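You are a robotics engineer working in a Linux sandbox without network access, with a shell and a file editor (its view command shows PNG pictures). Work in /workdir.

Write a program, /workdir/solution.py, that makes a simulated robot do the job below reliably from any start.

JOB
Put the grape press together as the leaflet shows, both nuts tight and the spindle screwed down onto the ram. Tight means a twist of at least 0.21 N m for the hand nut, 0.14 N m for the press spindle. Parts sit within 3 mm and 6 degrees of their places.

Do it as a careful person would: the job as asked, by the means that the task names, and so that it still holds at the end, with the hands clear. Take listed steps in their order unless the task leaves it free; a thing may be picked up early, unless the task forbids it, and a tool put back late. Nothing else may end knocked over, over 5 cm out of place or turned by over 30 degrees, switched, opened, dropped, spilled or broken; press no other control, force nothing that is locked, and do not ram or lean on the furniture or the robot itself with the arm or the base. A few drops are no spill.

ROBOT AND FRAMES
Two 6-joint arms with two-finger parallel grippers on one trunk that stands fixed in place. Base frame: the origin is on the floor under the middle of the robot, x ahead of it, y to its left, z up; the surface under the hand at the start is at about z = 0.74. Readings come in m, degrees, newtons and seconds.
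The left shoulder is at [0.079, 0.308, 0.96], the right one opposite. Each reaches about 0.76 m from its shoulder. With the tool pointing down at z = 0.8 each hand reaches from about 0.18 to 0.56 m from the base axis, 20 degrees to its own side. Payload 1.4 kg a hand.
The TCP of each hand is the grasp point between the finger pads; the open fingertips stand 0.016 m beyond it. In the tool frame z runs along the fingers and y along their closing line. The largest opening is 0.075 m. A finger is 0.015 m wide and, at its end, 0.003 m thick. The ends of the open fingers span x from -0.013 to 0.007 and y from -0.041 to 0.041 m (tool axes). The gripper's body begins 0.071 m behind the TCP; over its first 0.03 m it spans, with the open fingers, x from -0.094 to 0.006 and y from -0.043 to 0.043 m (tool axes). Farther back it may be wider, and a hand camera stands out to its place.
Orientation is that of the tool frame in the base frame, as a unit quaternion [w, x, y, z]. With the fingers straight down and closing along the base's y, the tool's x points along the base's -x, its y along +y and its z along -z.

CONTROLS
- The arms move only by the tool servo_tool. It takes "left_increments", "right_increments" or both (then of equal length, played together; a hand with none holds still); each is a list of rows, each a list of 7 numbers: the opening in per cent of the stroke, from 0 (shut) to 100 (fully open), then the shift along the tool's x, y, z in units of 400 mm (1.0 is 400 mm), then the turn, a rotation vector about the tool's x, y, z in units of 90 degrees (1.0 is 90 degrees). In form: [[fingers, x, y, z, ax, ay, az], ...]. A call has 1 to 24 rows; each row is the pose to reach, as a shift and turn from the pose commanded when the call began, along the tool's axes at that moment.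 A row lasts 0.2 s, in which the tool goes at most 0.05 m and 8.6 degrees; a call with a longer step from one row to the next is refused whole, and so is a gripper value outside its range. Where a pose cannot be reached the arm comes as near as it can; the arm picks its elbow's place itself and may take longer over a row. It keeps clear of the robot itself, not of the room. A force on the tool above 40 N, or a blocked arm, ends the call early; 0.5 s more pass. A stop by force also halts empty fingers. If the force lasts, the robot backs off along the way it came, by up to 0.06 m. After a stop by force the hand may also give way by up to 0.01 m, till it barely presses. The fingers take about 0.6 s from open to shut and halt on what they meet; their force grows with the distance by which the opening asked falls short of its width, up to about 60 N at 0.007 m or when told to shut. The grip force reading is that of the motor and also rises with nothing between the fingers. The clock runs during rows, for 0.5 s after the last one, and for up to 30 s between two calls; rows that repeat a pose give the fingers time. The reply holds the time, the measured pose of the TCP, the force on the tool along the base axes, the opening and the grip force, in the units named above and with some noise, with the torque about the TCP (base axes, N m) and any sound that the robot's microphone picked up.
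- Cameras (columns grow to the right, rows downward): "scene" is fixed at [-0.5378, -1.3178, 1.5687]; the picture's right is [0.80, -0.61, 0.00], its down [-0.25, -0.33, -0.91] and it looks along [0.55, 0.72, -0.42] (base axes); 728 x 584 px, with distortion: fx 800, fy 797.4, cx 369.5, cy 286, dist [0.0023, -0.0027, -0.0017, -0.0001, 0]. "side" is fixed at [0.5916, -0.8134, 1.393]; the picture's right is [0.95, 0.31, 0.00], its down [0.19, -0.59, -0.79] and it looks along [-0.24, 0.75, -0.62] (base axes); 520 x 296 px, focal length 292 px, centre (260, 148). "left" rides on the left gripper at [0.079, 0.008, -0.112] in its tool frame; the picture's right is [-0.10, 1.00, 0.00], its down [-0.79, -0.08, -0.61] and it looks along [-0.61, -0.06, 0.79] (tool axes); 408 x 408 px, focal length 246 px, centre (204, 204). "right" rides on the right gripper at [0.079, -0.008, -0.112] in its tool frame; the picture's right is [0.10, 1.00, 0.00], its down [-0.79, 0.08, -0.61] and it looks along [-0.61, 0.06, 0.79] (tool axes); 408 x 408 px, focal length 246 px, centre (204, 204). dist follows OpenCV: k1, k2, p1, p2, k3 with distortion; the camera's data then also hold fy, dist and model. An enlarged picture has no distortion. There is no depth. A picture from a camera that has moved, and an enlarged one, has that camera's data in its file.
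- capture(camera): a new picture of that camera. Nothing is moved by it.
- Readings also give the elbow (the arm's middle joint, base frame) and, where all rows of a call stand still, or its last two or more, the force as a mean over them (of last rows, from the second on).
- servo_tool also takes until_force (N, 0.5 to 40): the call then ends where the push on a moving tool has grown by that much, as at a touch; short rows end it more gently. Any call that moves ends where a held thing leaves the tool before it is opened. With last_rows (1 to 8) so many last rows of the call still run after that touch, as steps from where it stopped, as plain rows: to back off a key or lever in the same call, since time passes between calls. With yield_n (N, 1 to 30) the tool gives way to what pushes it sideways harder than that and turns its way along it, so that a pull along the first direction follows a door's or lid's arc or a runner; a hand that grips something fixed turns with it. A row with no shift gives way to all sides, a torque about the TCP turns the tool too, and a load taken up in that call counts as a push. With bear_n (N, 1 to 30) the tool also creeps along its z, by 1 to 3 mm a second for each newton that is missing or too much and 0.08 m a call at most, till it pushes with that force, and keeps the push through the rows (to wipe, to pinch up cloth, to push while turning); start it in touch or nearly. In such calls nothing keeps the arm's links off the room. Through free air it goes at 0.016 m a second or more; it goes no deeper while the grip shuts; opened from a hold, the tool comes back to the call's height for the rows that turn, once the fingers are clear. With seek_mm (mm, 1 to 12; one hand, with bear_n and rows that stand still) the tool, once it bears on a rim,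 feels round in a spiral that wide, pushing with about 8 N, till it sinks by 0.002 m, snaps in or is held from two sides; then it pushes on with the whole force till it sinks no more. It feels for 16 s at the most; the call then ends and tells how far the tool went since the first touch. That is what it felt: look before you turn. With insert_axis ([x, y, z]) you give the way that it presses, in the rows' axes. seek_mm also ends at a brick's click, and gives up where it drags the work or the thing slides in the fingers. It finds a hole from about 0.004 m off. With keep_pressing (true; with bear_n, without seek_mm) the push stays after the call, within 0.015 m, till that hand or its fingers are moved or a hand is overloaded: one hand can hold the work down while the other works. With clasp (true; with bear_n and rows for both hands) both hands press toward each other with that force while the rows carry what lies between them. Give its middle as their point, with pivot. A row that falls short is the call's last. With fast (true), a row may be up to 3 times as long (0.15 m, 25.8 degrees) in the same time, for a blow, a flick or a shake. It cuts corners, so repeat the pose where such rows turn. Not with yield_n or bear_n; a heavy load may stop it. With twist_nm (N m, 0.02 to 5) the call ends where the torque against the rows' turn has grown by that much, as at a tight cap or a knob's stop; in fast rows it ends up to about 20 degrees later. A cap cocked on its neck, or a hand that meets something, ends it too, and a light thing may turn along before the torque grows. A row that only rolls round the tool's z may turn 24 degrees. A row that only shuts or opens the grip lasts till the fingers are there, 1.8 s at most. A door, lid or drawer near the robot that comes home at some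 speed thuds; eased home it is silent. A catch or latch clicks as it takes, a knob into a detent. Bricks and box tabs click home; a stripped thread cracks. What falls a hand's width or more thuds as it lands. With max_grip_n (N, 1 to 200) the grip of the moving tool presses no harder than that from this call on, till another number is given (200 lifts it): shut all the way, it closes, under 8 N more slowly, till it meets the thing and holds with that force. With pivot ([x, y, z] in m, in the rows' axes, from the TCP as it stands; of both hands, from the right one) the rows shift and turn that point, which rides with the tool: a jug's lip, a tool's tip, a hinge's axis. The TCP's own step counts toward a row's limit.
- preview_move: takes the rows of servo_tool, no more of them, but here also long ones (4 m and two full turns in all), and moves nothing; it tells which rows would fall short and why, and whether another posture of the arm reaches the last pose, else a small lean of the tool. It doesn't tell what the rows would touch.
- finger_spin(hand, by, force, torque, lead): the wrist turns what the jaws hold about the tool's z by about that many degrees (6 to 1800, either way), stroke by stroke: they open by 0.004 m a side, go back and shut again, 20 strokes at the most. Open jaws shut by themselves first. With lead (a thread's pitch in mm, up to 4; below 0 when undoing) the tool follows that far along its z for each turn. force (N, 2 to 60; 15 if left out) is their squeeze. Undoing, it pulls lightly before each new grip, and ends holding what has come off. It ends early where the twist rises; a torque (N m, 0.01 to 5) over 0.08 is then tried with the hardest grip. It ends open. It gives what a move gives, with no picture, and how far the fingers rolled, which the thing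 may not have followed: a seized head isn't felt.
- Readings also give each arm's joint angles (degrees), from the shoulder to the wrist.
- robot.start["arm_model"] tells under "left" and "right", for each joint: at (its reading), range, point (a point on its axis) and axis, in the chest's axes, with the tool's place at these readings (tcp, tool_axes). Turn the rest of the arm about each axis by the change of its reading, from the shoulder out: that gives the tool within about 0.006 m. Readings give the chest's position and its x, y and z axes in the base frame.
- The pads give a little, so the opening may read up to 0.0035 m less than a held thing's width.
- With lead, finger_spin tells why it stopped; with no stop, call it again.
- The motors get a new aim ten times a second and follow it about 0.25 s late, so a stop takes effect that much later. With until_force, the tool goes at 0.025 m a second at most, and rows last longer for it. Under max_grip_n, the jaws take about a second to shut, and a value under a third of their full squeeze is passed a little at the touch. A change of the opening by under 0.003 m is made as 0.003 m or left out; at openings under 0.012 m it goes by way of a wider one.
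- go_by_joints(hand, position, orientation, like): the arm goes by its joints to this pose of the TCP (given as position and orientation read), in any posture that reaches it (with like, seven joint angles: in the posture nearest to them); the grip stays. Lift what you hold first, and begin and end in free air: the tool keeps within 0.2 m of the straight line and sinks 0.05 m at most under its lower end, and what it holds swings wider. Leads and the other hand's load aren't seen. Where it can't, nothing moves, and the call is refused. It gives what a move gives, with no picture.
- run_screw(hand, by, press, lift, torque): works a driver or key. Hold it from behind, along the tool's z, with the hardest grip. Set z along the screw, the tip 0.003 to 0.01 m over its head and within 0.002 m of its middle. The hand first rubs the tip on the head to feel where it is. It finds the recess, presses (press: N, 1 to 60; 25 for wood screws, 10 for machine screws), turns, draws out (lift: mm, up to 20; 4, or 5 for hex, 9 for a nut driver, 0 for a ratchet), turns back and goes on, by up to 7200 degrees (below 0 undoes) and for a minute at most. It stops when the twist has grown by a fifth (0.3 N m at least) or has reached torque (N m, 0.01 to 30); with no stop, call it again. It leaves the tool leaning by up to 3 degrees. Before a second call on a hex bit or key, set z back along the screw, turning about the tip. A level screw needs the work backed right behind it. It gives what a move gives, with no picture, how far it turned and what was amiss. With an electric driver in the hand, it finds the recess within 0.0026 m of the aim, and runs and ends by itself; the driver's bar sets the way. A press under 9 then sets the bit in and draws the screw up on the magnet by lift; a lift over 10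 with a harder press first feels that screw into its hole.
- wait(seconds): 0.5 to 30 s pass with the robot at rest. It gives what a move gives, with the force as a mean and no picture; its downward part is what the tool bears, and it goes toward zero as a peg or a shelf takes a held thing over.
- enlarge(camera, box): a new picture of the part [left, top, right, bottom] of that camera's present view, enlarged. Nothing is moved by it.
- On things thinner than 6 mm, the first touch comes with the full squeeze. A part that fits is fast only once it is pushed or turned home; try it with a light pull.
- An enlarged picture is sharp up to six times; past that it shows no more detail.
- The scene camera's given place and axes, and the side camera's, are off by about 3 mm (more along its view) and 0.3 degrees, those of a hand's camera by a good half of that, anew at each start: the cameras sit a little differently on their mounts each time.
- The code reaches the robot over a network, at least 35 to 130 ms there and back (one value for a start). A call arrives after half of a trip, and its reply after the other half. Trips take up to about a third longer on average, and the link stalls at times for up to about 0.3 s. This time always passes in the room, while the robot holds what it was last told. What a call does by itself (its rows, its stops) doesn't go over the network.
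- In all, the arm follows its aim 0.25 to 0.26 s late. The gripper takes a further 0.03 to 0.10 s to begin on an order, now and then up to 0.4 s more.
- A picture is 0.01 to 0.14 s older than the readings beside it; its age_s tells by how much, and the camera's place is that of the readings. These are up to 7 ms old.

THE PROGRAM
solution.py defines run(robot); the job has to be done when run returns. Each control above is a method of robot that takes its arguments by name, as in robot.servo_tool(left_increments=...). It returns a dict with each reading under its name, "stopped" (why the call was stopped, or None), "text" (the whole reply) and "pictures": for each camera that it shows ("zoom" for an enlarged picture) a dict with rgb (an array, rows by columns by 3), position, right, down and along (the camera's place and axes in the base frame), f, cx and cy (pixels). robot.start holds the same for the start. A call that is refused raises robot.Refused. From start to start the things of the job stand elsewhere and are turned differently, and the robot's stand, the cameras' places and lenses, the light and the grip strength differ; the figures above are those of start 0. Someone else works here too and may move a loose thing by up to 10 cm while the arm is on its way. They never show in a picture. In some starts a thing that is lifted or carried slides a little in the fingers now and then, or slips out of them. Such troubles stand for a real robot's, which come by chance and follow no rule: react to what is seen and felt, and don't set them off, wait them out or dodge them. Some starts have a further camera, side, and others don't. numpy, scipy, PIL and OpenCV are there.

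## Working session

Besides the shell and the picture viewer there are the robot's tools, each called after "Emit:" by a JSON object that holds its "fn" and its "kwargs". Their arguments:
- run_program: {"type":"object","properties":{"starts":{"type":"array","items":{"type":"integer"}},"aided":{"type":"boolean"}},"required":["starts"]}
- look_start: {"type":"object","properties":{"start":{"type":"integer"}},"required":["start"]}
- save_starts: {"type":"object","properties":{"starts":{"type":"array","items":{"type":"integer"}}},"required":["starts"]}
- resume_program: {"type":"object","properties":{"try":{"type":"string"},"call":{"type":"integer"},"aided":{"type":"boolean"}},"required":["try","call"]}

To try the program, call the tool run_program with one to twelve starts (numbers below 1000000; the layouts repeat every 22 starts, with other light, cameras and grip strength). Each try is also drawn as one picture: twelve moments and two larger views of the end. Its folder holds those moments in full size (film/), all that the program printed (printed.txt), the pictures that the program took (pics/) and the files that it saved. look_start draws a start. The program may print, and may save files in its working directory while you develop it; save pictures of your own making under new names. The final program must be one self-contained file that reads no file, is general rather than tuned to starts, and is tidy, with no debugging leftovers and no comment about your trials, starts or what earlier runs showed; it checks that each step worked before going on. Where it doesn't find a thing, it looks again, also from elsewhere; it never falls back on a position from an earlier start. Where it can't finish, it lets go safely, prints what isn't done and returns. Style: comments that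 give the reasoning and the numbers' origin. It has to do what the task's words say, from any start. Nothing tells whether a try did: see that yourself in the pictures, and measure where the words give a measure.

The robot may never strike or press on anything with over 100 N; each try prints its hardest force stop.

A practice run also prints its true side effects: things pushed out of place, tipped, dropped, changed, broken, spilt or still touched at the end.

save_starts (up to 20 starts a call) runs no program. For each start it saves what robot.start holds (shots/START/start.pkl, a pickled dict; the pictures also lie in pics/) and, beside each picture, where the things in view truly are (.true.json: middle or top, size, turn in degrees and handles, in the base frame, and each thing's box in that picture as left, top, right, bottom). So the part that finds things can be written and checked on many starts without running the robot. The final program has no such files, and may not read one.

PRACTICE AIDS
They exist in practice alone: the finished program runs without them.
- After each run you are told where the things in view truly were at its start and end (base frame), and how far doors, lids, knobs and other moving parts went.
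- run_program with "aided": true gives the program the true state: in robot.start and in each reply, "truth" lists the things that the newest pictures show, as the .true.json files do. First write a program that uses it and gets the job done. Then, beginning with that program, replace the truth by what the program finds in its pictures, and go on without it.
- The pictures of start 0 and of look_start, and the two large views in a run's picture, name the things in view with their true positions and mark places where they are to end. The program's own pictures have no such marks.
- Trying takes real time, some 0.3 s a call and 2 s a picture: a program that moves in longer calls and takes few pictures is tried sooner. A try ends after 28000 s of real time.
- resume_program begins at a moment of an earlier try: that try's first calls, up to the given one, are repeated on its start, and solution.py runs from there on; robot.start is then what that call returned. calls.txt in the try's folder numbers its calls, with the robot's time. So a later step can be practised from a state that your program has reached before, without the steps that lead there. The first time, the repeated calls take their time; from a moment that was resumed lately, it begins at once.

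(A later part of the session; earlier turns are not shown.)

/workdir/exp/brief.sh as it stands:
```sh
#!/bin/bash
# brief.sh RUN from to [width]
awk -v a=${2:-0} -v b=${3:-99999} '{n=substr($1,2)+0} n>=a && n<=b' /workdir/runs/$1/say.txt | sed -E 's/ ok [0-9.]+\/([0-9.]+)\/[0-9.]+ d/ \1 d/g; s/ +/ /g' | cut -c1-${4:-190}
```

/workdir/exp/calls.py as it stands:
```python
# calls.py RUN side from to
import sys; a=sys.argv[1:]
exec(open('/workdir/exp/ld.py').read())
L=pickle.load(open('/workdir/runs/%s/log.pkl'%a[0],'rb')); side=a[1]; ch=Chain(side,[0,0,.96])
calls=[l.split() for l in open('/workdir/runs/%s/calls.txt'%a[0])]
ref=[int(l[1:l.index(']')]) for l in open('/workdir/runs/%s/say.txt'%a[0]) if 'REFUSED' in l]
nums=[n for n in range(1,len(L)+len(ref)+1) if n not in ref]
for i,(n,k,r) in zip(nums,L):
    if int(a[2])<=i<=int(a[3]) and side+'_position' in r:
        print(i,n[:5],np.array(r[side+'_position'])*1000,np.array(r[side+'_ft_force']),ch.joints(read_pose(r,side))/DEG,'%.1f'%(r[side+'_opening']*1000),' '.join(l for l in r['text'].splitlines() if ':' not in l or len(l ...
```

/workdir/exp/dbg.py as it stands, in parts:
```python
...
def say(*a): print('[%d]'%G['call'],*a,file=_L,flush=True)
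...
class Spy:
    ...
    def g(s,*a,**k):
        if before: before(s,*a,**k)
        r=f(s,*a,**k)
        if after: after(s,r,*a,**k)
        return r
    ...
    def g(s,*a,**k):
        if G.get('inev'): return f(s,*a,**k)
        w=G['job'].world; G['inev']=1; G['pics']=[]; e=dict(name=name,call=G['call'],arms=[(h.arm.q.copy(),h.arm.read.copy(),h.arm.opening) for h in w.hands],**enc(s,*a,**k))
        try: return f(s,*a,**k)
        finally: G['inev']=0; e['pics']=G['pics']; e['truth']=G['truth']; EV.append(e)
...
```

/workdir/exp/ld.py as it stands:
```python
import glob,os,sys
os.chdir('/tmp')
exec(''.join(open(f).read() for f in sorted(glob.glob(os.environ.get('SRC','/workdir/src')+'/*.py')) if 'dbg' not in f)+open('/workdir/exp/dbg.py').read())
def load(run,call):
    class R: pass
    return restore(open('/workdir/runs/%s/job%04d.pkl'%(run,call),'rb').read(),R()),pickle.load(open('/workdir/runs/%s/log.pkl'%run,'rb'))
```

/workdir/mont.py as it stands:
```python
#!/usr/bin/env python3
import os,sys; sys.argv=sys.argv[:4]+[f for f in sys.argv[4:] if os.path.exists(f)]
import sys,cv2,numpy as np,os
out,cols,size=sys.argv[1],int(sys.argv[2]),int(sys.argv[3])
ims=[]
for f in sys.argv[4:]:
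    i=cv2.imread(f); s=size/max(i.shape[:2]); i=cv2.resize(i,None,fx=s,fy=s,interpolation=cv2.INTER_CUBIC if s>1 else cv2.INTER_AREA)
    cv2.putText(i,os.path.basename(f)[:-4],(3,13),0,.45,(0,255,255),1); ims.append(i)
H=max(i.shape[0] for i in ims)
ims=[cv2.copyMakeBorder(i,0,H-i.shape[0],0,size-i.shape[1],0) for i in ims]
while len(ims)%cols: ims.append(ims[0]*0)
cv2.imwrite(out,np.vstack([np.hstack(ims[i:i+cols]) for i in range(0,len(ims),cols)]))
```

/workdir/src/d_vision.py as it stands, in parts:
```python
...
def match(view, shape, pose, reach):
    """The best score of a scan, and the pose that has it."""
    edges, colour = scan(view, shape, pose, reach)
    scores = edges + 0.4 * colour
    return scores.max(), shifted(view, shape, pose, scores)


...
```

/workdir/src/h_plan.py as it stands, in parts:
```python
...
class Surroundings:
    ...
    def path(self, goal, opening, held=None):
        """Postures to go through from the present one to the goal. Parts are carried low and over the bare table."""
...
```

View /workdir/mine/m.png

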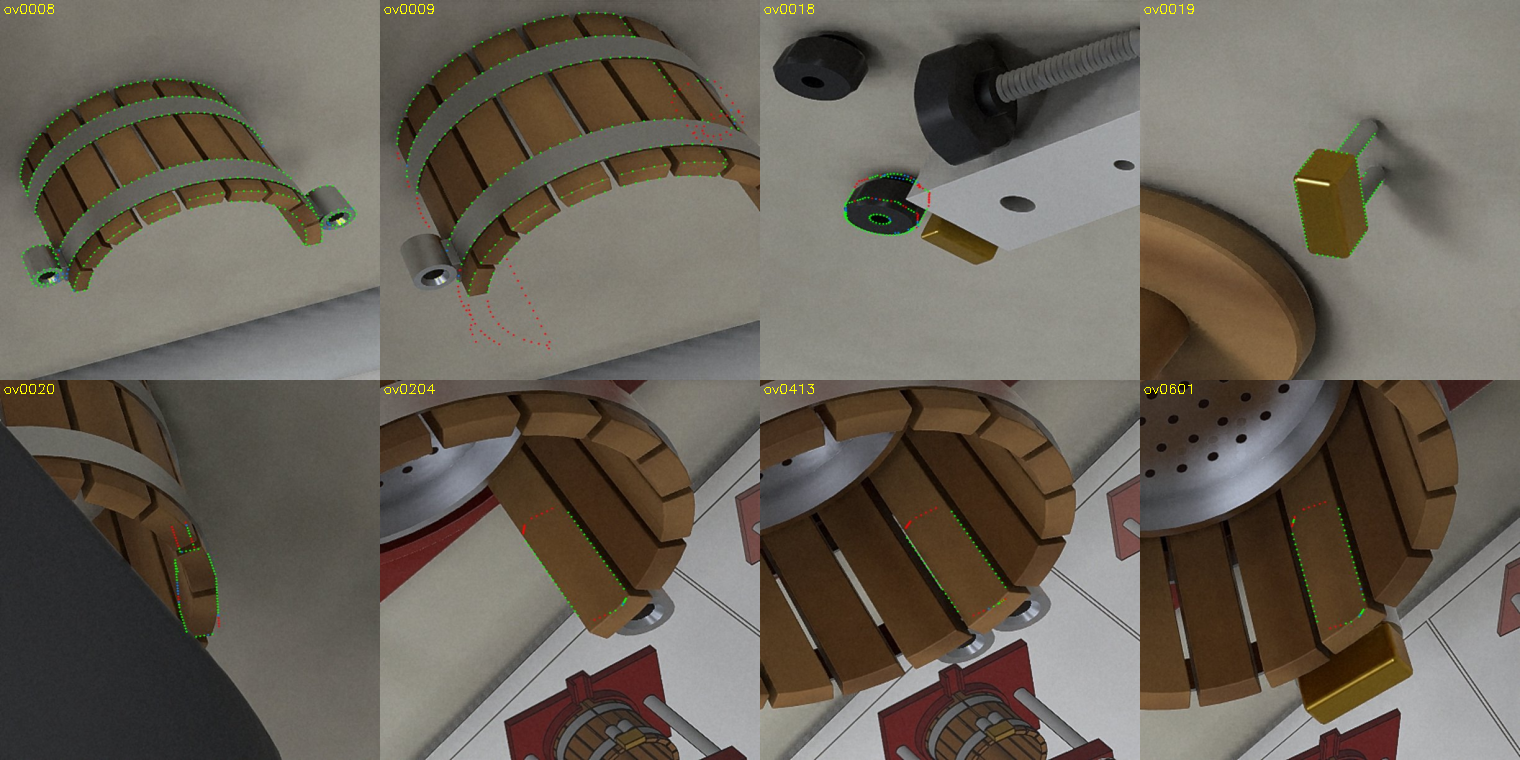

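```bash
cd /workdir; cat > exp/hue.py <<'E'
import re,glob,sys,collections,numpy as np,cv2,os
for f in sorted(glob.glob('/workdir/runs/0[23][0-9]_*/say.txt')):
    if int(f.split('/')[-2][:3])<24: continue
    out=collections.defaultdict(list)
    for l in open(f):
        m=re.match(r'\[(\d+)\]\s+confirm (staple|basket half|ram) True ([\d.]+)/([\d.]+)/([\d.]+) z ([\d.]+)/([\d.]+) ',l)
        if not m or float(m[6])<.88: continue
        p=os.path.dirname(f)+'/ov%04d.jpg'%int(m[1])
        if not os.path.exists(p): continue
        im=cv2.imread(p); g=(im[...,1]>200)&(im[...,0]<80)&(im[...,2]<80)
        if g.sum()<20: continue
        mask=np.zeros(g.shape,'u1'); cv2.fillConvexPoly(mask,cv2.convexHull(np.argwhere(g)[:,::-1].astype('i4')),1); mask=cv2.erode(mask,np.ones((9,9)))&~cv2.dilate(g.astype('u1'),np.ones((9,9)))
        h,s,v=cv2.split(cv2.cvtColor(cv2.GaussianBlur(im,(0,0),1).astype('f4')/255,cv2.COLOR_BGR2HSV)); k=(mask&1>0)&(s>.35)&(h>10)&(h<70)&(v>.1)
        if k.sum()>100: out[m[2]].append('%d-%d-%d/%d'%(*np.percentile(h[k],(10,50,90)),100*np.median(s[k])))
    if out: print(f.split('/')[-2],*[k[:4]+' '+' '.join(v[:2]) for k,v in sorted(out.items())])
E
python3 exp/hue.py; sed -n 1,135p src/c_shapes.py
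```

```text
024_start0 bask 25-29-33/57 25-28-32/59 ram 26-29-33/53 stap 39-41-42/74 39-41-43/79
024_start2 bask 26-29-33/56 26-30-35/57 ram 28-30-33/52 stap 40-41-43/77 40-43-46/78
024_start5 bask 24-28-31/61 25-29-33/56 ram 27-29-33/52 stap 39-41-45/80 40-42-44/81
024_start6 bask 27-29-31/59 26-29-32/58 ram 27-29-32/53 stap 39-40-42/78 38-40-42/81
025_start1 bask 25-29-34/56 26-30-34/56 ram 28-29-32/53 stap 37-42-43/78 39-41-42/76
025_start2 bask 26-29-33/57 26-30-34/56 ram 28-31-33/51 stap 40-41-43/77 40-41-44/73
025_start3 bask 26-29-32/58 26-30-35/55 ram 28-31-33/53 stap 33-39-44/88 40-41-43/84
025_start9 bask 26-29-34/56 27-29-33/56 ram 28-31-34/52 stap 39-42-43/77 39-42-44/74
026_start10 bask 26-29-31/58 26-29-32/59 ram 26-29-33/52 stap 39-41-42/79 39-40-41/81
026_start4 bask 26-29-32/58 25-29-33/58 ram 28-31-33/49 stap 39-41-43/83 40-43-43/81
026_start7 bask 23-27-33/58 23-28-35/54 ram 26-28-31/55 stap 38-40-42/78 38-39-41/84
026_start8 bask 26-29-33/58 27-29-32/57 ram 26-29-31/50 stap 38-40-43/73 37-41-43/79
027_start11 bask 27-30-33/58 27-31-36/54 ram 28-30-34/52 stap 40-41-43/79
027_start12 bask 26-29-32/60 26-29-32/57 ram 27-29-31/53 stap 39-41-42/80 39-41-42/81
027_start13 bask 25-28-31/58 24-29-35/56 ram 26-28-31/53 28-31-35/51 stap 37-39-41/76 37-39-41/73
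027_start14 bask 27-31-34/55 stap 41-42-44/82 41-42-47/80
028_start15 bask 24-28-33/55 25-28-31/56 ram 26-29-32/50 stap 38-40-43/76 39-41-42/74
028_start16 bask 24-28-32/59 24-29-35/54 ram 26-29-32/52 27-30-33/54 stap 39-41-45/80 38-40-43/87
028_start17 bask 26-28-31/59 25-29-34/57 ram 27-29-32/53 stap 39-41-43/79 39-40-42/82
028_start36 bask 26-29-33/55 25-29-34/54 ram 26-29-32/51 stap 40-41-43/78 39-41-46/80
033_start15 bask 24-28-33/55 26-28-31/56 ram 26-29-32/50 stap 38-40-43/76 39-41-43/74
033_start17 bask 26-28-31/59 25-29-32/58 ram 27-29-32/54 stap 39-41-42/82 38-41-43/78
033_start18 bask 25-29-32/60 25-28-32/58 ram 26-29-31/53 stap 36-40-43/67 37-40-42/77
033_start19 bask 26-31-36/55 25-29-34/53 ram 27-30-33/50 stap 38-41-43/78


# ---------------------------------------------------------------------------
# Shapes: edges to find a thing by, solids to keep clear of and to be hidden by
# ---------------------------------------------------------------------------
RED, WARM, BLACK, PALE, STEEL = range(5)    # paint; wood and brass; knobs; white plastic; bare metal
TELLING = np.array([1, 1, 1, 0.25, 0.15])   # how much each colour says: the table is pale too, and steel mirrors
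OUT, IN, UP, DOWN = (1, 0), (-1, 0), (0, 1), (0, -1)    # face normals of round things: radial, axial
ENDLESS = 9000.0
FINEST = 4000


def radial(degrees):
    angles = np.asarray(degrees) * DEG
    return np.stack([np.cos(angles), np.sin(angles), 0 * angles], axis=-1)


class Outline(NamedTuple):
    """Edge samples: points, the same just off the surface, the piece of edge that each stands for, the number
    of its edge, and how far it is bound to show in a picture."""
    points: np.ndarray
    lifted: np.ndarray
    pieces: np.ndarray
    edges: np.ndarray
    bound: np.ndarray

    def only(self, which):
        return Outline(*(column[which] for column in self))


class Shape:
    """Built in mm, kept in m.

    An edge is a row of samples, each with its two faces' normals. A sharp edge shows while either face
    does. A bevelled one shows only as the outline, its radius out from the sample, and so does the flank
    of a cylinder (side +1 or -1). A solid is what a box and an upright ring have in common.
    `finest` is the largest picture, in pixels a metre, that the shape is true enough for.
    """

    def __init__(self, spacing, finest=FINEST):
        self.spacing, self.finest, self.samples, self.solids, self.marks = spacing, finest, [], [], []

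    def edge(self, points, tangents, a, b, length, bevel=0.0, side=0):
        count = len(points)
        columns = [np.broadcast_to(v, (count, 3)) for v in (points * MM, tangents, a, b)]
        alike = np.tile([bevel * MM, side, length * MM / count, len(self.samples)], (count, 1))
        self.samples.append(np.c_[(*columns, alike)])

    def shares(self, length):
        count = max(2, round(length / self.spacing))
        return (np.arange(count) + 0.5) / count

    def line(self, start, end, a, b, bevel=0.0, side=0):
        way = np.subtract(end, start, dtype=float)
        self.edge(start + np.outer(self.shares(norm(way)), way), unit(way), a, b, norm(way), bevel, side)

    def arc(self, centre, radius, a, b, start=0, end=360, bevel=0.0):
        length = radius * (end - start) * DEG
        out = radial(start + (end - start) * self.shares(max(length, self.spacing * (end - start) / 24)))
        self.edge(centre + radius * out, np.cross(Z, out), out * a[0] + Z * a[1], out * b[0] + Z * b[1], length, bevel)

    def hole(self, x, y, z, radius, face=UP):
        self.arc((x, y, z), radius, face, face)

    def solid(self, stuff, low, high, ring=(0, 0, 0, ENDLESS)):
        self.solids.append([*low, *high, *ring, stuff])

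    def ring(self, stuff, x, y, inner, outer, bottom, top, from_x=-ENDLESS):
        self.solid(stuff, (max(x - outer, from_x), y - outer, bottom), (x + outer, y + outer, top), (x, y, inner, outer))

    def cylinder(self, stuff, x, y, radius, bottom, top, ends=(DOWN, UP), bore=0):
        for side in (-1, 1):
            self.line((x, y, bottom), (x, y, top), 0 * Z, 0 * Z, radius, side)
        for end in ends:
            self.arc((x, y, top if end == UP else bottom), radius, OUT, end)
        self.ring(stuff, x, y, bore, radius, bottom, top)

    def box(self, stuff, low, high, bevel=0.0):
        corners = np.array([low, high]) + [[bevel], [-bevel]]
        for k, i, j in ((0, 1, 2), (1, 2, 0), (2, 0, 1)):
            for m, n in itertools.product((0, 1), repeat=2):
                ends = corners.astype(float)
                ends[:, i], ends[:, j] = corners[m, i], corners[n, j]
                self.line(*ends, np.eye(3)[i] * (2 * m - 1), np.eye(3)[j] * (2 * n - 1), bevel)
        self.solid(stuff, np.add(low, 0.3 * bevel), np.subtract(high, 0.3 * bevel))

    def knob(self, lobes, radius, corner, dip, bottom, top):
        """A polygon with round corners, whose sides dip in a little."""
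        half = 180 / lobes
        for angle in np.arange(lobes) * 2 * half:
            here, there = (radius - corner) * radial([angle, angle + 2 * half])
            before, after = radial([angle - half, angle + half])
            for z, end in ((bottom, DOWN), (top, UP)):
                out = after * (corner - dip) + Z * z
                self.line(here + out, there + out, after, Z * end[1])
                self.arc(here + Z * z, corner, OUT, end, angle - half, angle + half)
            self.line(here + Z * bottom, here + Z * top, before, after, corner)
        self.ring(BLACK, 0, 0, 0, (radius - corner) * math.cos(half * DEG) + corner - dip, bottom, top)

    def done(self):
        E, S = np.vstack(self.samples), np.array(self.solids, float)
        self.points, self.tangents, self.face_a, self.face_b = (E[:, k:k + 3] for k in (0, 3, 6, 9))
        (self.bevel, self.side, self.length), self.edges = E[:, 12:15].T, E[:, 15].astype(int)
        self.low, self.high, self.axis = S[:, 0:3] * MM, S[:, 3:6] * MM, S[:, 6:8] * MM
        self.inner, self.outer = S[:, 8] * MM, S[:, 9] * MM
        self.bounds = np.array([self.low.min(axis=0), self.high.max(axis=0)])
        self.middle = self.bounds.mean(axis=0)
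        # The skin: points spread evenly just over the surface; under each is a spot to take the colour at.
        cloud = np.random.default_rng(0).uniform(self.bounds[0] - MM, self.bounds[1] + MM, (12000, 3))
        self.skin = cloud[np.abs(self.distance(cloud) - MM) < 0.8 * MM][:260]
        slope = np.stack([self.distance(self.skin + e * 1e-5) - self.distance(self.skin) for e in np.eye(3)], axis=1)
        self.spots = self.skin - unit(slope) * (self.distance(self.skin)[:, None] + MM)
        self.stuff = S[self.distances(self.skin).argmin(axis=1), 10].astype(int)
        self.bare = S[self.distances(self.points).argmin(axis=1), 10] == STEEL
        if self.marks:
            marks = np.array(self.marks)
            self.spots, self.stuff = marks[:, :3] * MM, marks[:, 3].astype(int)
            self.skin, self.middle = self.spots + Z * MM, self.spots.mean(axis=0)
        self.radius = lengths(np.vstack([self.skin, self.points]) - self.middle).max()
        self.extent = norm(np.abs(self.bounds - self.middle).max(axis=0))
        return self

    def telling(self, eye):
        """How much each spot's colour says, seen from the eye: little at a graze."""
        return TELLING[self.stuff] * np.maximum((unit(self.skin - self.spots) * unit(eye - self.spots)).sum(axis=1), 0.02)

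    def distances(self, points):
        """From each point to each solid; below zero inside."""
        p = points[..., None, :]
        box = np.maximum(self.low - p, p - self.high)
        away = lengths(p[..., :2] - self.axis)
        ring = np.maximum(np.where(self.inner > 0, self.inner - away, -1), away - self.outer)
        flat = np.maximum(lengths(np.maximum(box[..., :2], 0)) + np.minimum(box[..., :2].max(axis=-1), 0), ring)
        return np.hypot(np.maximum(flat, 0), np.maximum(box[..., 2], 0)) + np.minimum(np.maximum(flat, box[..., 2]), 0)
```

```bash
cd /workdir; exp/brief.sh 033_start15 72 135 170 | grep -v "confirm"; python3 exp/calls.py 033_start15 left 89 97 200; exp/brief.sh 033_start15 225 262 170
```

```text
[77] SURVEY missing []
[77] SURVEY missing []
[77] GOAL strainer dish
[77] SURVEY missing []
[77] TUG left [265.6 332.8 740.4] -140.846430554959 [ 0.8 0.6 -0. ]
[79] travel 2 (-2.2 0.2 -1.4|-0.0 0.1 -0.1)
[81] study pan 0.88 d3.8, z:pan 0.89 d0.2 tilt0
[82] settle (0.6 0.3 1.3|-0.1 -0.5 0.3) 0 (0.6 0.3 1.3|-0.1 -0.5 0.3)
[84] study pan 0.87 d0.9, z:pan 0.87 d0.2 tilt0
[85] settle (0.3 2.3 2.6|-0.0 -0.4 0.4) 1 (0.6 0.5 0.3|-0.1 -0.3 0.5)
[90] settle (2.1 0.3 2.2|0.3 -0.2 -0.3) 4 (0.3 0.5 0.7|0.4 0.1 -0.2)
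[95] STOP stopped in row 3 (left hand): the force on the tool passed its limit at 40 N (the readings are from after the stop); the commanded pose is now the measured one
[95] TROUBLE the left arm was stopped: stopped in row 3 (left hand): the force on the tool passed its limit at 40 N (the readings are from after the stop); the commanded 
[99] SURVEY missing []
[99] GOAL strainer dish
[99] SURVEY missing []
[99] TUG left [265.8 332.7 740.3] -140.80632659238307 [0.8 0.6 0. ]
[101] travel 2 (-0.8 -1.1 1.5|-0.2 0.1 0.2)
[103] study pan 0.87 d0.4, z:pan 0.89 d0.1 tilt0
[105] settle (2.3 1.0 1.8|0.1 -0.6 0.1) 1 (-0.2 0.2 -0.3|-0.0 -0.2 0.0)
[107] study pan 0.86 d0.9, z:pan 0.85 d0.1 tilt0
[107] settle (-0.0 1.0 0.6|-0.0 -0.2 -0.1) 0 (-0.0 1.0 0.6|-0.0 -0.2 -0.1)
[110] settle (1.3 -0.6 1.7|0.1 -0.3 0.2) 2 (0.9 0.0 1.2|0.1 -0.2 -0.2)
[117] STOP stopped in row 3 (left hand): the force on the tool passed its limit at 40 N (the readings are from after the stop); the commanded pose is now the measured one
[117] TROUBLE the left arm was stopped: stopped in row 3 (left hand): the force on the tool passed its limit at 40 N (the readings are from after the stop); the commanded
[121] SURVEY missing []
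[121] GOAL strainer dish
[121] SURVEY missing []
[121] PICK left strainer dish at [ 94.8 498. 748.5] cost 0.0 t=265
[125] travel 4 (2.2 -2.0 -4.1|-0.1 -0.3 0.1)
[127] study dish 1.00 d3.1, z:dish 1.00 d0.5 tilt0
[131] settle (-2.5 -1.8 1.6|-0.3 0.1 -0.1) 3 (-1.0 -0.3 -0.6|-0.0 0.2 0.2)
[133] study dish 1.00 d0.4, z:dish 1.00 d0.4 tilt0
[133] settle (0.2 0.2 0.3|0.0 0.4 -0.0) 0 (0.2 0.2 0.3|0.0 0.4 -0.0)
[134] settle (0.8 -0.2 -0.5|-0.2 0.1 -0.1) 0 (0.8 -0.2 -0.5|-0.2 0.1 -0.1)
89 go_by [338.1 401.8 803.3] [-0.8 -0.5  1.6] [ -1.7  13.6 158.7 -30.8 -50.7 -42.4] 33.8 
90 go_by [340.7 401.7 805.2] [ 0.9  0.7 -1.3] [ -1.7  13.4 158.2 -30.3 -50.9 -43.1] 33.8 
91 servo [341.  401.6 805.9] [-0.2  0.5 -0.2] [ -1.8  13.3 158.2 -30.3 -51.  -43.1] 9.7 
92 servo [340.7 403.3 805.5] [-4.7 -4.8  3.8] [ -1.4  13.4 158.1 -30.3 -50.9 -42.7] 9.7 chest axes: [[1.0, 0.0, 0.0002], [0.0, 1.0, 0.0002], [-0.0002, -0.0002, 1.0]]
93 servo [340.8 403.7 805.3] [-10.8  -9.3   8.6] [ -1.3  13.5 157.9 -30.1 -50.8 -42.2] 9.7 chest axes: [[1.0, 0.0, 0.0003], [0.0, 1.0, 0.0003], [-0.0003, -0.0003, 1.0]]
94 servo [341.2 404.6 804.9] [-17.4 -14.8  16.5] [ -1.   13.6 157.8 -30.4 -50.3 -40.8] 9.7 chest axes: [[1.0, 0.0, 0.0005], [0.0, 1.0, 0.0006], [-0.0005, -0.0006, 1.0]]
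95 servo [341.5 404.3 804.6] [-4.  -1.3  5.1] [ -0.9  13.5 157.6 -29.9 -50.  -40.9] 9.7 chest axes: [[1.0, 0.0, 0.0002], [0.0, 1.0, 0.0001], [-0.0002, -0.0001, 1.0]] stopped in row 3 (left hand): the force on the tool passed its limit at 40 N (the readings are from after the stop); the c
96 go_by [341.5 404.1 804.6] [-2.1 -1.6  3.8] [ -0.9  13.5 157.7 -29.9 -49.9 -40.9] 9.7 chest axes: [[1.0, 0.0, 0.0001], [0.0, 1.0, 0.0001], [-0.0001, -0.0001, 1.0]]
97 servo [341.5 404.1 804.6] [ 1.   0.5 -0.3] [ -0.9  13.4 157.5 -29.5 -49.8 -41.1] 22.0 
[225] PICK left basket half at [298.3 362.3 794.9] cost 0.8 t=410
[226] travel 1 (-1.6 -0.1 -0.7|-0.1 -0.1 -0.3)
[228] study half 0.95 d0.4, z:half 0.95 d0.1 tilt0
[229] settle (-1.0 0.2 -1.5|-0.0 0.3 0.1) 0 (-1.0 0.2 -1.5|-0.0 0.3 0.1)
[231] study half 0.96 d0.1, z:half 0.96 d0.0 tilt0
[231] settle (-1.0 -0.2 -1.0|0.0 0.3 -0.0) 0 (-1.0 -0.2 -1.0|0.0 0.3 -0.0)
[234] settle (-1.3 -0.5 0.1|0.0 0.3 0.1) 2 (0.0 0.4 1.1|-0.1 0.1 0.1)
[243] study half 0.98 d4.2, z:half 0.96 d0.1 tilt1
[243] held (0.9 -0.5 1.6|-0.2 -0.5 5.0) open 8.3 tilt 10
[243] PUT left basket half pan [269.3 342.6 752.6] t=429
[244] travel 1 (1.2 -0.8 -0.2|0.0 -0.0 -0.1)
[246] study pan 0.92 d0.8, half 0.97 d0.1, z:pan 0.86 d0.3, z:half 0.96 d0.1 miss(9.1 -0.3 101.7|0.1 -0.2 -0.0) err[ 1. 0.2 -0.8] t0
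[247] settle (-1.4 0.6 -2.8|-0.2 0.4 0.1) 0 (-1.4 0.6 -2.8|-0.2 0.4 0.1)
[249] study pan 0.91 d0.4, half 0.96 d0.0, z:pan 0.83 d0.4, z:half 0.95 d0.0 miss(13.5 -0.9 96.8|-0.1 -0.5 -0.0) err[ 0.5 0.6 -0.4] t0
[251] settle (-2.0 0.3 -2.5|0.0 0.3 0.2) 1 (-1.3 -0.4 -1.2|-0.2 0.1 -0.0)
[253] study pan 0.91 d0.7, half 0.97 d0.0, z:pan 0.90 d0.2, z:half 0.95 d0.2 miss(13.8 -0.3 27.5|0.1 -0.4 0.3) err[-0. -0. -0.8] t0
[253] TROUBLE a part has been pushed out of its place
[256] SURVEY missing []
[256] GOAL strainer dish
[256] SURVEY missing []
[256] PUT left basket half None [290. 496.1 740. ] t=443
[260] travel 4 (-0.2 -0.7 1.4|-0.1 -0.0 -0.1)
[262] study half 0.99 d0.1, z:half 0.98 d0.0 miss(-3.1 1.1 24.7|0.2 0.4 0.1)
```

```bash
cd /workdir; exp/brief.sh 033_start17 0 1200 140 | grep -E "confirm.*True|SURVEY m.*'|LOSE|PICK|PUT|TROUB|fallen|SCREW" | tail -n +16
```

```text
[48] confirm strainer dish True 1.00/0.75/0.98 z 1.00/0.98 [297. 414. 749.] tilt 0 [20.8 -7.3 0.8] 
[48] PICK left strainer dish at [296.9 413.7 748.5] cost 0.0 t=111
[63] TROUBLE the left arm was stopped: stopped in row 6 (left hand): the held thing left the tool; the commanded pose is now the measured on
[65] LOSE strainer dish [300.5 411.7 775.3]
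[65] SURVEY missing ['strainer dish']
[68] fallen strainer dish 7s (354, 267, 788, 88) (354, 267, 789, 88) (351, 265, 790, 88) true (277, 418, 748, 0)
[72] fallen strainer dish 3s (243, 136, 791, 106) (258, 148, 790, 105) (246, 144, 789, 100) true (277, 418, 748, 0)
[75] fallen strainer dish 0s true (277, 418, 748, 0)
[78] fallen strainer dish 6s (478, 213, 789, 111) (479, 213, 788, 111) (481, 203, 791, 109) true (277, 418, 748, 0)
[81] fallen strainer dish 15s (405, 495, 787, 64) (398, 496, 787, 66) (398, 497, 787, 63) true (277, 418, 748, 0)
[86] fallen strainer dish 14s (397, 561, 826, 90) (397, 562, 828, 92) (397, 560, 820, 90) true (277, 418, 748, 0)
[87] confirm strainer dish True 1.00/0.81/0.98 z 1.00/0.98 [300. 404. 749.] tilt 0 [ 22.6 -13.9 0.9] WRONG
[87] PICK left strainer dish at [299.6 404.1 748.9] cost 0.0 t=184
[100] PUT left strainer dish pan [397.5 132.2 751.7] t=215
[127] PICK left basket half at [501.6 348.3 782.1] cost 0.2 t=247
[139] PUT left basket half None [568.9 285. 740. ] t=263
[157] PICK left basket half at [534.1 284.7 781.1] cost 0.9 t=286
[172] PUT left basket half pan [399.4 131.5 752.2] t=314
[214] PICK left basket half at [487.8 443.4 782. ] cost 0.9 t=353
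[227] PUT left basket half pan [399.2 131.3 752.4] t=370
[228] TROUBLE the left arm was stopped: stopped in row 6 (left hand): the held thing left the tool; the commanded pose is now the measured o
[230] LOSE basket half [503.5 420.2 805.5]
[230] SURVEY missing ['basket half']
[233] fallen basket half 33s (350, 166, 821, 156) (329, 201, 791, 165) (511, 439, 780, 133) true (386, 118, 795, 0) (453, 441, 782, 0)
[237] fallen basket half 6s (391, 135, 821, 154) (332, 129, 842, 153) (330, 135, 862, 27) true (386, 118, 795, 0) (453, 441, 782, 0)
[240] fallen basket half 0s true (386, 118, 795, 0) (453, 441, 782, 0)
[243] fallen basket half 40s (516, 435, 786, 104) (516, 433, 786, 104) (521, 429, 788, 91) true (386, 118, 795, 0) (453, 441, 782, 0)
[247] fallen basket half 74s (484, 421, 776, 176) (482, 420, 780, 3) (468, 423, 780, 12) true (386, 118, 795, 0) (453, 441, 782, 0)
[248] confirm basket half True 1.00/0.93/0.94 z 0.94/0.91 [480. 420. 781.] tilt 0 [ 27.2 -21.3 -0.6] WRONG
[248] PICK left basket half at [480.1 421.6 781.3] cost 0.9 t=467
[261] PUT left basket half pan [398.7 130.6 752.4] t=512
[302] PICK left staple at [597.2 -62. 758.6] cost 0.4 t=553
[319] PUT left staple pan [476.6 132.3 808.5] t=580
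[350] PICK right staple at [ 204. -123.9 758.7] cost 0.8 t=619
[368] PUT right staple pan [326.1 133.1 808.5] t=639
[410] PICK left ram at [ 359.3 -126.8 790.4] cost 0.3 t=700
[429] PUT left ram pan [404.3 135.4 756.6] t=723
[463] PICK left spacer tube at [392. 560.6 812.5] cost 0.3 t=756
[478] PUT left spacer tube pan [406.9 36.6 752.9] t=776
[509] PICK left spacer tube at [458.4 539.2 812.7] cost 0.3 t=812
[522] PUT left spacer tube pan [396.9 236.5 752.4] t=830
[550] PICK right crossbar at [ 373.7 -350.7 751.1] cost 0.4 t=865
[552] LOSE crossbar [ 373.6 -350.7 751.1]
[553] TROUBLE the crossbar isn't seen where it should be
[554] SURVEY missing ['crossbar']
[559] fallen crossbar 12s true (336, -378, 751, 0)
[562] fallen crossbar 0s true (336, -378, 751, 0)
[565] fallen crossbar 12s (337, -377, 766, 96) (338, -385, 760, 11) (340, -378, 767, 61) true (336, -378, 751, 0)
[566] confirm crossbar True 1.00/0.98/0.99 z 0.99/0.99 [ 340. -398. 751.] tilt 1 [ 4.4 -20.4 -0.3] 
[568] PICK right crossbar at [ 340.1 -397. 751.8] cost 0.0 t=924
[581] PUT right crossbar None [325. -30. 740.] t=941
[606] PICK left crossbar at [326. -27.3 754.3] cost 0.0 t=980
[621] PUT left crossbar pan [403. 138.5 865.6] t=1000
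[622] TROUBLE the left arm was stopped: stopped in row 6 (left hand): the held thing left the tool; the commanded pose is now the measured o
[624] LOSE crossbar [311.9 -12.2 825.6]
[624] SURVEY missing ['crossbar']
[628] fallen crossbar 31s (311, -29, 754, 19) (311, -24, 762, 68) (310, -29, 758, 26) true (299, -18, 751, 0)
[629] confirm crossbar True 1.00/1.00/0.98 z 0.99/0.97 [315. -29. 751.] tilt 0 [ 16. -11.2 0.4] 
[629] PICK left crossbar at [315. -29.2 751.4] cost 0.0 t=1010
[644] PUT left crossbar pan [403.2 138.3 865.5] t=1059
[680] PICK right nut at [ 462.5 -327.9 749.5] cost 0.3 t=1103
[691] PUT right nut pan [408.3 39. 895.8] t=1115
[692] TROUBLE the right arm was stopped: stopped in row 8 (right hand): the held thing left the tool; the commanded pose is now the measured
[694] LOSE nut [ 449.9 -270.4 836.4]
[694] SURVEY missing ['nut']
[699] fallen nut 2s (260, -116, 786, 48) (262, -113, 790, 60) (260, -111, 791, 46) true (446, -282, 749, 0) (710, -149, 749, 0)
[700] confirm nut True 1.00/0.94/0.99 z 0.91/0.99 [ 458. -299. 749.] tilt 0 [ 12.1 -17. -0.3] 
[701] PICK right nut at [ 457.9 -298.6 749. ] cost 0.3 t=1145
[714] PUT right nut pan [408.2 39.1 895.8] t=1159
[744] SCREW left nut lean 20 [ 30. -105.] t=1197
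[862] PICK right nut at [ 725.1 -168.8 748.6] cost 0.5 t=1464
[876] PUT right nut pan [398.7 239.2 895.4] t=1481
[910] SCREW left nut lean 10 [ 75. -105.] t=1523
[1054] PICK right spindle at [267.5 -98.7 758.3] cost 0.4 t=1801
[1068] PUT right spindle crossbar [404.1 139.4 880. ] t=1816
[1096] SCREW left spindle lean 30 [ 45. -90.] t=1858
```

```bash
cd /workdir; exp/brief.sh 033_start17 36 90 150 | grep -v settle; exp/brief.sh 033_start17 228 248 150; d=runs/033_start17; python3 mont.py mine/m.png 4 380 $d/ov0046.jpg $d/ov0067.jpg $d/ov0085.jpg $d/ov0232.jpg $d/ov0246.jpg $d/ov0558.jpg $d/ov0564.jpg 2>&1 | tail -1; ls $d/ov00[4-8]* $d/ov02[34]* $d/ov05[56]* | xargs -n1 basename | tr '\n' ' '
```

```text
[37] confirm basket half True 1.00/0.91/0.96 z 0.93/0.92 [482. 451. 783.] tilt 0 [ 22.2 -11.4 0.8] 
[38] confirm strainer dish False 0.50/0.69/0.92 z 0.19/0.90 [693. 335. 748.] tilt 0 [417.4 -86.3 0.5] 
[39] confirm spacer holder True 1.00/0.89/0.99 z 0.90/0.99 [422. 553. 768.] tilt 0 [24. -9.2 3.1] WRONG
[40] confirm spacer tube True 0.92/0.85/0.96 z 0.95/0.96 [390. 564. 813.] tilt 0 [24.6 -8.3 0.8] WRONG
[41] confirm spacer tube True 0.84/0.85/0.94 z 0.92/0.96 [456. 542. 813.] tilt 0 [ 24.4 -10.4 0.9] WRONG
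[42] travel 1 (-0.1 -0.2 -2.1|-0.2 0.2 -0.5)
[45] travel 1 (-2.5 -0.4 1.2|-0.1 -0.2 0.6)
[48] confirm strainer dish True 1.00/0.75/0.98 z 1.00/0.98 [297. 414. 749.] tilt 0 [20.8 -7.3 0.8] 
[48] SURVEY missing []
[48] SURVEY missing []
[48] GOAL strainer dish
[48] SURVEY missing []
[48] PICK left strainer dish at [296.9 413.7 748.5] cost 0.0 t=111
[50] travel 2 (-2.2 0.5 -1.3|-0.0 0.6 -0.2)
[52] study dish 1.00 d3.9, z:dish 1.00 d0.1 tilt0
[56] study dish 1.00 d0.5, z:dish 1.00 d0.1 tilt0
[63] STOP stopped in row 6 (left hand): the held thing left the tool; the commanded pose is now the measured one
[63] TROUBLE the left arm was stopped: stopped in row 6 (left hand): the held thing left the tool; the commanded pose is now the measured one
[65] LOSE strainer dish [300.5 411.7 775.3]
[65] SURVEY missing ['strainer dish']
[65] GOAL strainer dish
[66] travel 1 (0.1 -1.1 1.0|-0.4 -0.1 0.3)
[68] fallen strainer dish 7s (354, 267, 788, 88) (354, 267, 789, 88) (351, 265, 790, 88) true (277, 418, 748, 0)
[69] confirm strainer dish False 1.00/0.65/0.93 z 0.00/0.00 [383. 267. 792.] tilt 88 [ 106.2 -150.8 43.6] 
[70] travel 1 (0.0 0.7 -0.5|0.4 -0.0 -0.5)
[72] fallen strainer dish 3s (243, 136, 791, 106) (258, 148, 790, 105) (246, 144, 789, 100) true (277, 418, 748, 0)
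[73] travel 1 (-1.5 0.0 -0.8|0.3 0.6 0.6)
[75] fallen strainer dish 0s true (277, 418, 748, 0)
[76] travel 1 (0.7 1.2 1.1|0.8 -0.2 0.3)
[78] fallen strainer dish 6s (478, 213, 789, 111) (479, 213, 788, 111) (481, 203, 791, 109) true (277, 418, 748, 0)
[79] travel 1 (-0.4 -0.5 2.1|0.4 -0.4 0.1)
[81] fallen strainer dish 15s (405, 495, 787, 64) (398, 496, 787, 66) (398, 497, 787, 63) true (277, 418, 748, 0)
[82] confirm strainer dish False 0.77/0.73/0.93 z 0.00/0.00 [398. 498. 787.] tilt 67 [120.6 80.3 39.4] 
[83] confirm strainer dish False 0.83/0.73/0.91 z 0.00/0.00 [485. 563. 784.] tilt 68 [207.9 144.6 36.3] 
[84] travel 1 (1.4 -1.2 1.7|-0.1 -0.9 -0.1)
[86] fallen strainer dish 14s (397, 561, 826, 90) (397, 562, 828, 92) (397, 560, 820, 90) true (277, 418, 748, 0)
[87] confirm strainer dish True 1.00/0.81/0.98 z 1.00/0.98 [300. 404. 749.] tilt 0 [ 22.6 -13.9 0.9] WRONG
[87] SURVEY missing []
[87] PICK left strainer dish at [299.6 404.1 748.9] cost 0.0 t=184
[88] travel 1 (-1.5 -0.8 -0.8|0.1 0.6 0.1)
[90] study dish 1.00 d0.4, z:dish 1.00 d0.2 tilt0
[228] STOP stopped in row 6 (left hand): the held thing left the tool; the commanded pose is now the measured one
[228] TROUBLE the left arm was stopped: stopped in row 6 (left hand): the held thing left the tool; the commanded pose is now the measured one
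[230] LOSE basket half [503.5 420.2 805.5]
[230] SURVEY missing ['basket half']
[230] GOAL basket half
[231] travel 1 (3.3 -1.3 -1.6|-0.5 -0.4 0.1)
[233] fallen basket half 33s (350, 166, 821, 156) (329, 201, 791, 165) (511, 439, 780, 133) true (386, 118, 795, 0) (453, 441, 782, 0)
[234] confirm basket half False 0.64/0.74/0.85 z 0.69/0.83 [477. 419. 777.] tilt 5 [ 23.9 -22.3 -5.1] 
[235] travel 1 (0.4 -1.5 -1.4|0.0 0.2 0.0)
[237] fallen basket half 6s (391, 135, 821, 154) (332, 129, 842, 153) (330, 135, 862, 27) true (386, 118, 795, 0) (453, 441, 782, 0)
[238] travel 1 (-0.2 -1.8 -2.3|0.0 0.5 0.3)
[240] fallen basket half 0s true (386, 118, 795, 0) (453, 441, 782, 0)
[241] travel 1 (-0.1 1.1 -2.3|0.4 -0.2 0.2)
[243] fallen basket half 40s (516, 435, 786, 104) (516, 433, 786, 104) (521, 429, 788, 91) true (386, 118, 795, 0) (453, 441, 782, 0)
[244] confirm basket half False 0.66/0.66/0.85 z 0.43/0.80 [517. 425. 786.] tilt 104 [ 64.3 -15.5 4.2] 
[245] travel 1 (2.0 -0.9 0.8|0.1 -0.7 -0.1)
[247] fallen basket half 74s (484, 421, 776, 176) (482, 420, 780, 3) (468, 423, 780, 12) true (386, 118, 795, 0) (453, 441, 782, 0)
[248] confirm basket half True 1.00/0.93/0.94 z 0.94/0.91 [480. 420. 781.] tilt 0 [ 27.2 -21.3 -0.6] WRONG
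[248] SURVEY missing []
[248] PICK left basket half at [480.1 421.6 781.3] cost 0.9 t=467
ov0040.jpg ov0041.jpg ov0043.jpg ov0046.jpg ov0048.jpg ov0051.jpg ov0052.jpg ov0055.jpg ov0056.jpg ov0067.jpg ov0069.jpg ov0071.jpg ov0074.jpg ov0077.jpg ov0080.jpg ov0082.jpg ov0083.jpg ov0085.jpg ov0087.jpg ov0089.jpg ov0232.jpg ov0234.jpg ov0236.jpg ov0239.jpg ov0242.jpg ov0244.jpg ov0246.jpg ov0248.jpg ov0552.jpg ov0558.jpg ov0561.jpg ov0564.jpg ov0566.jpg 
```

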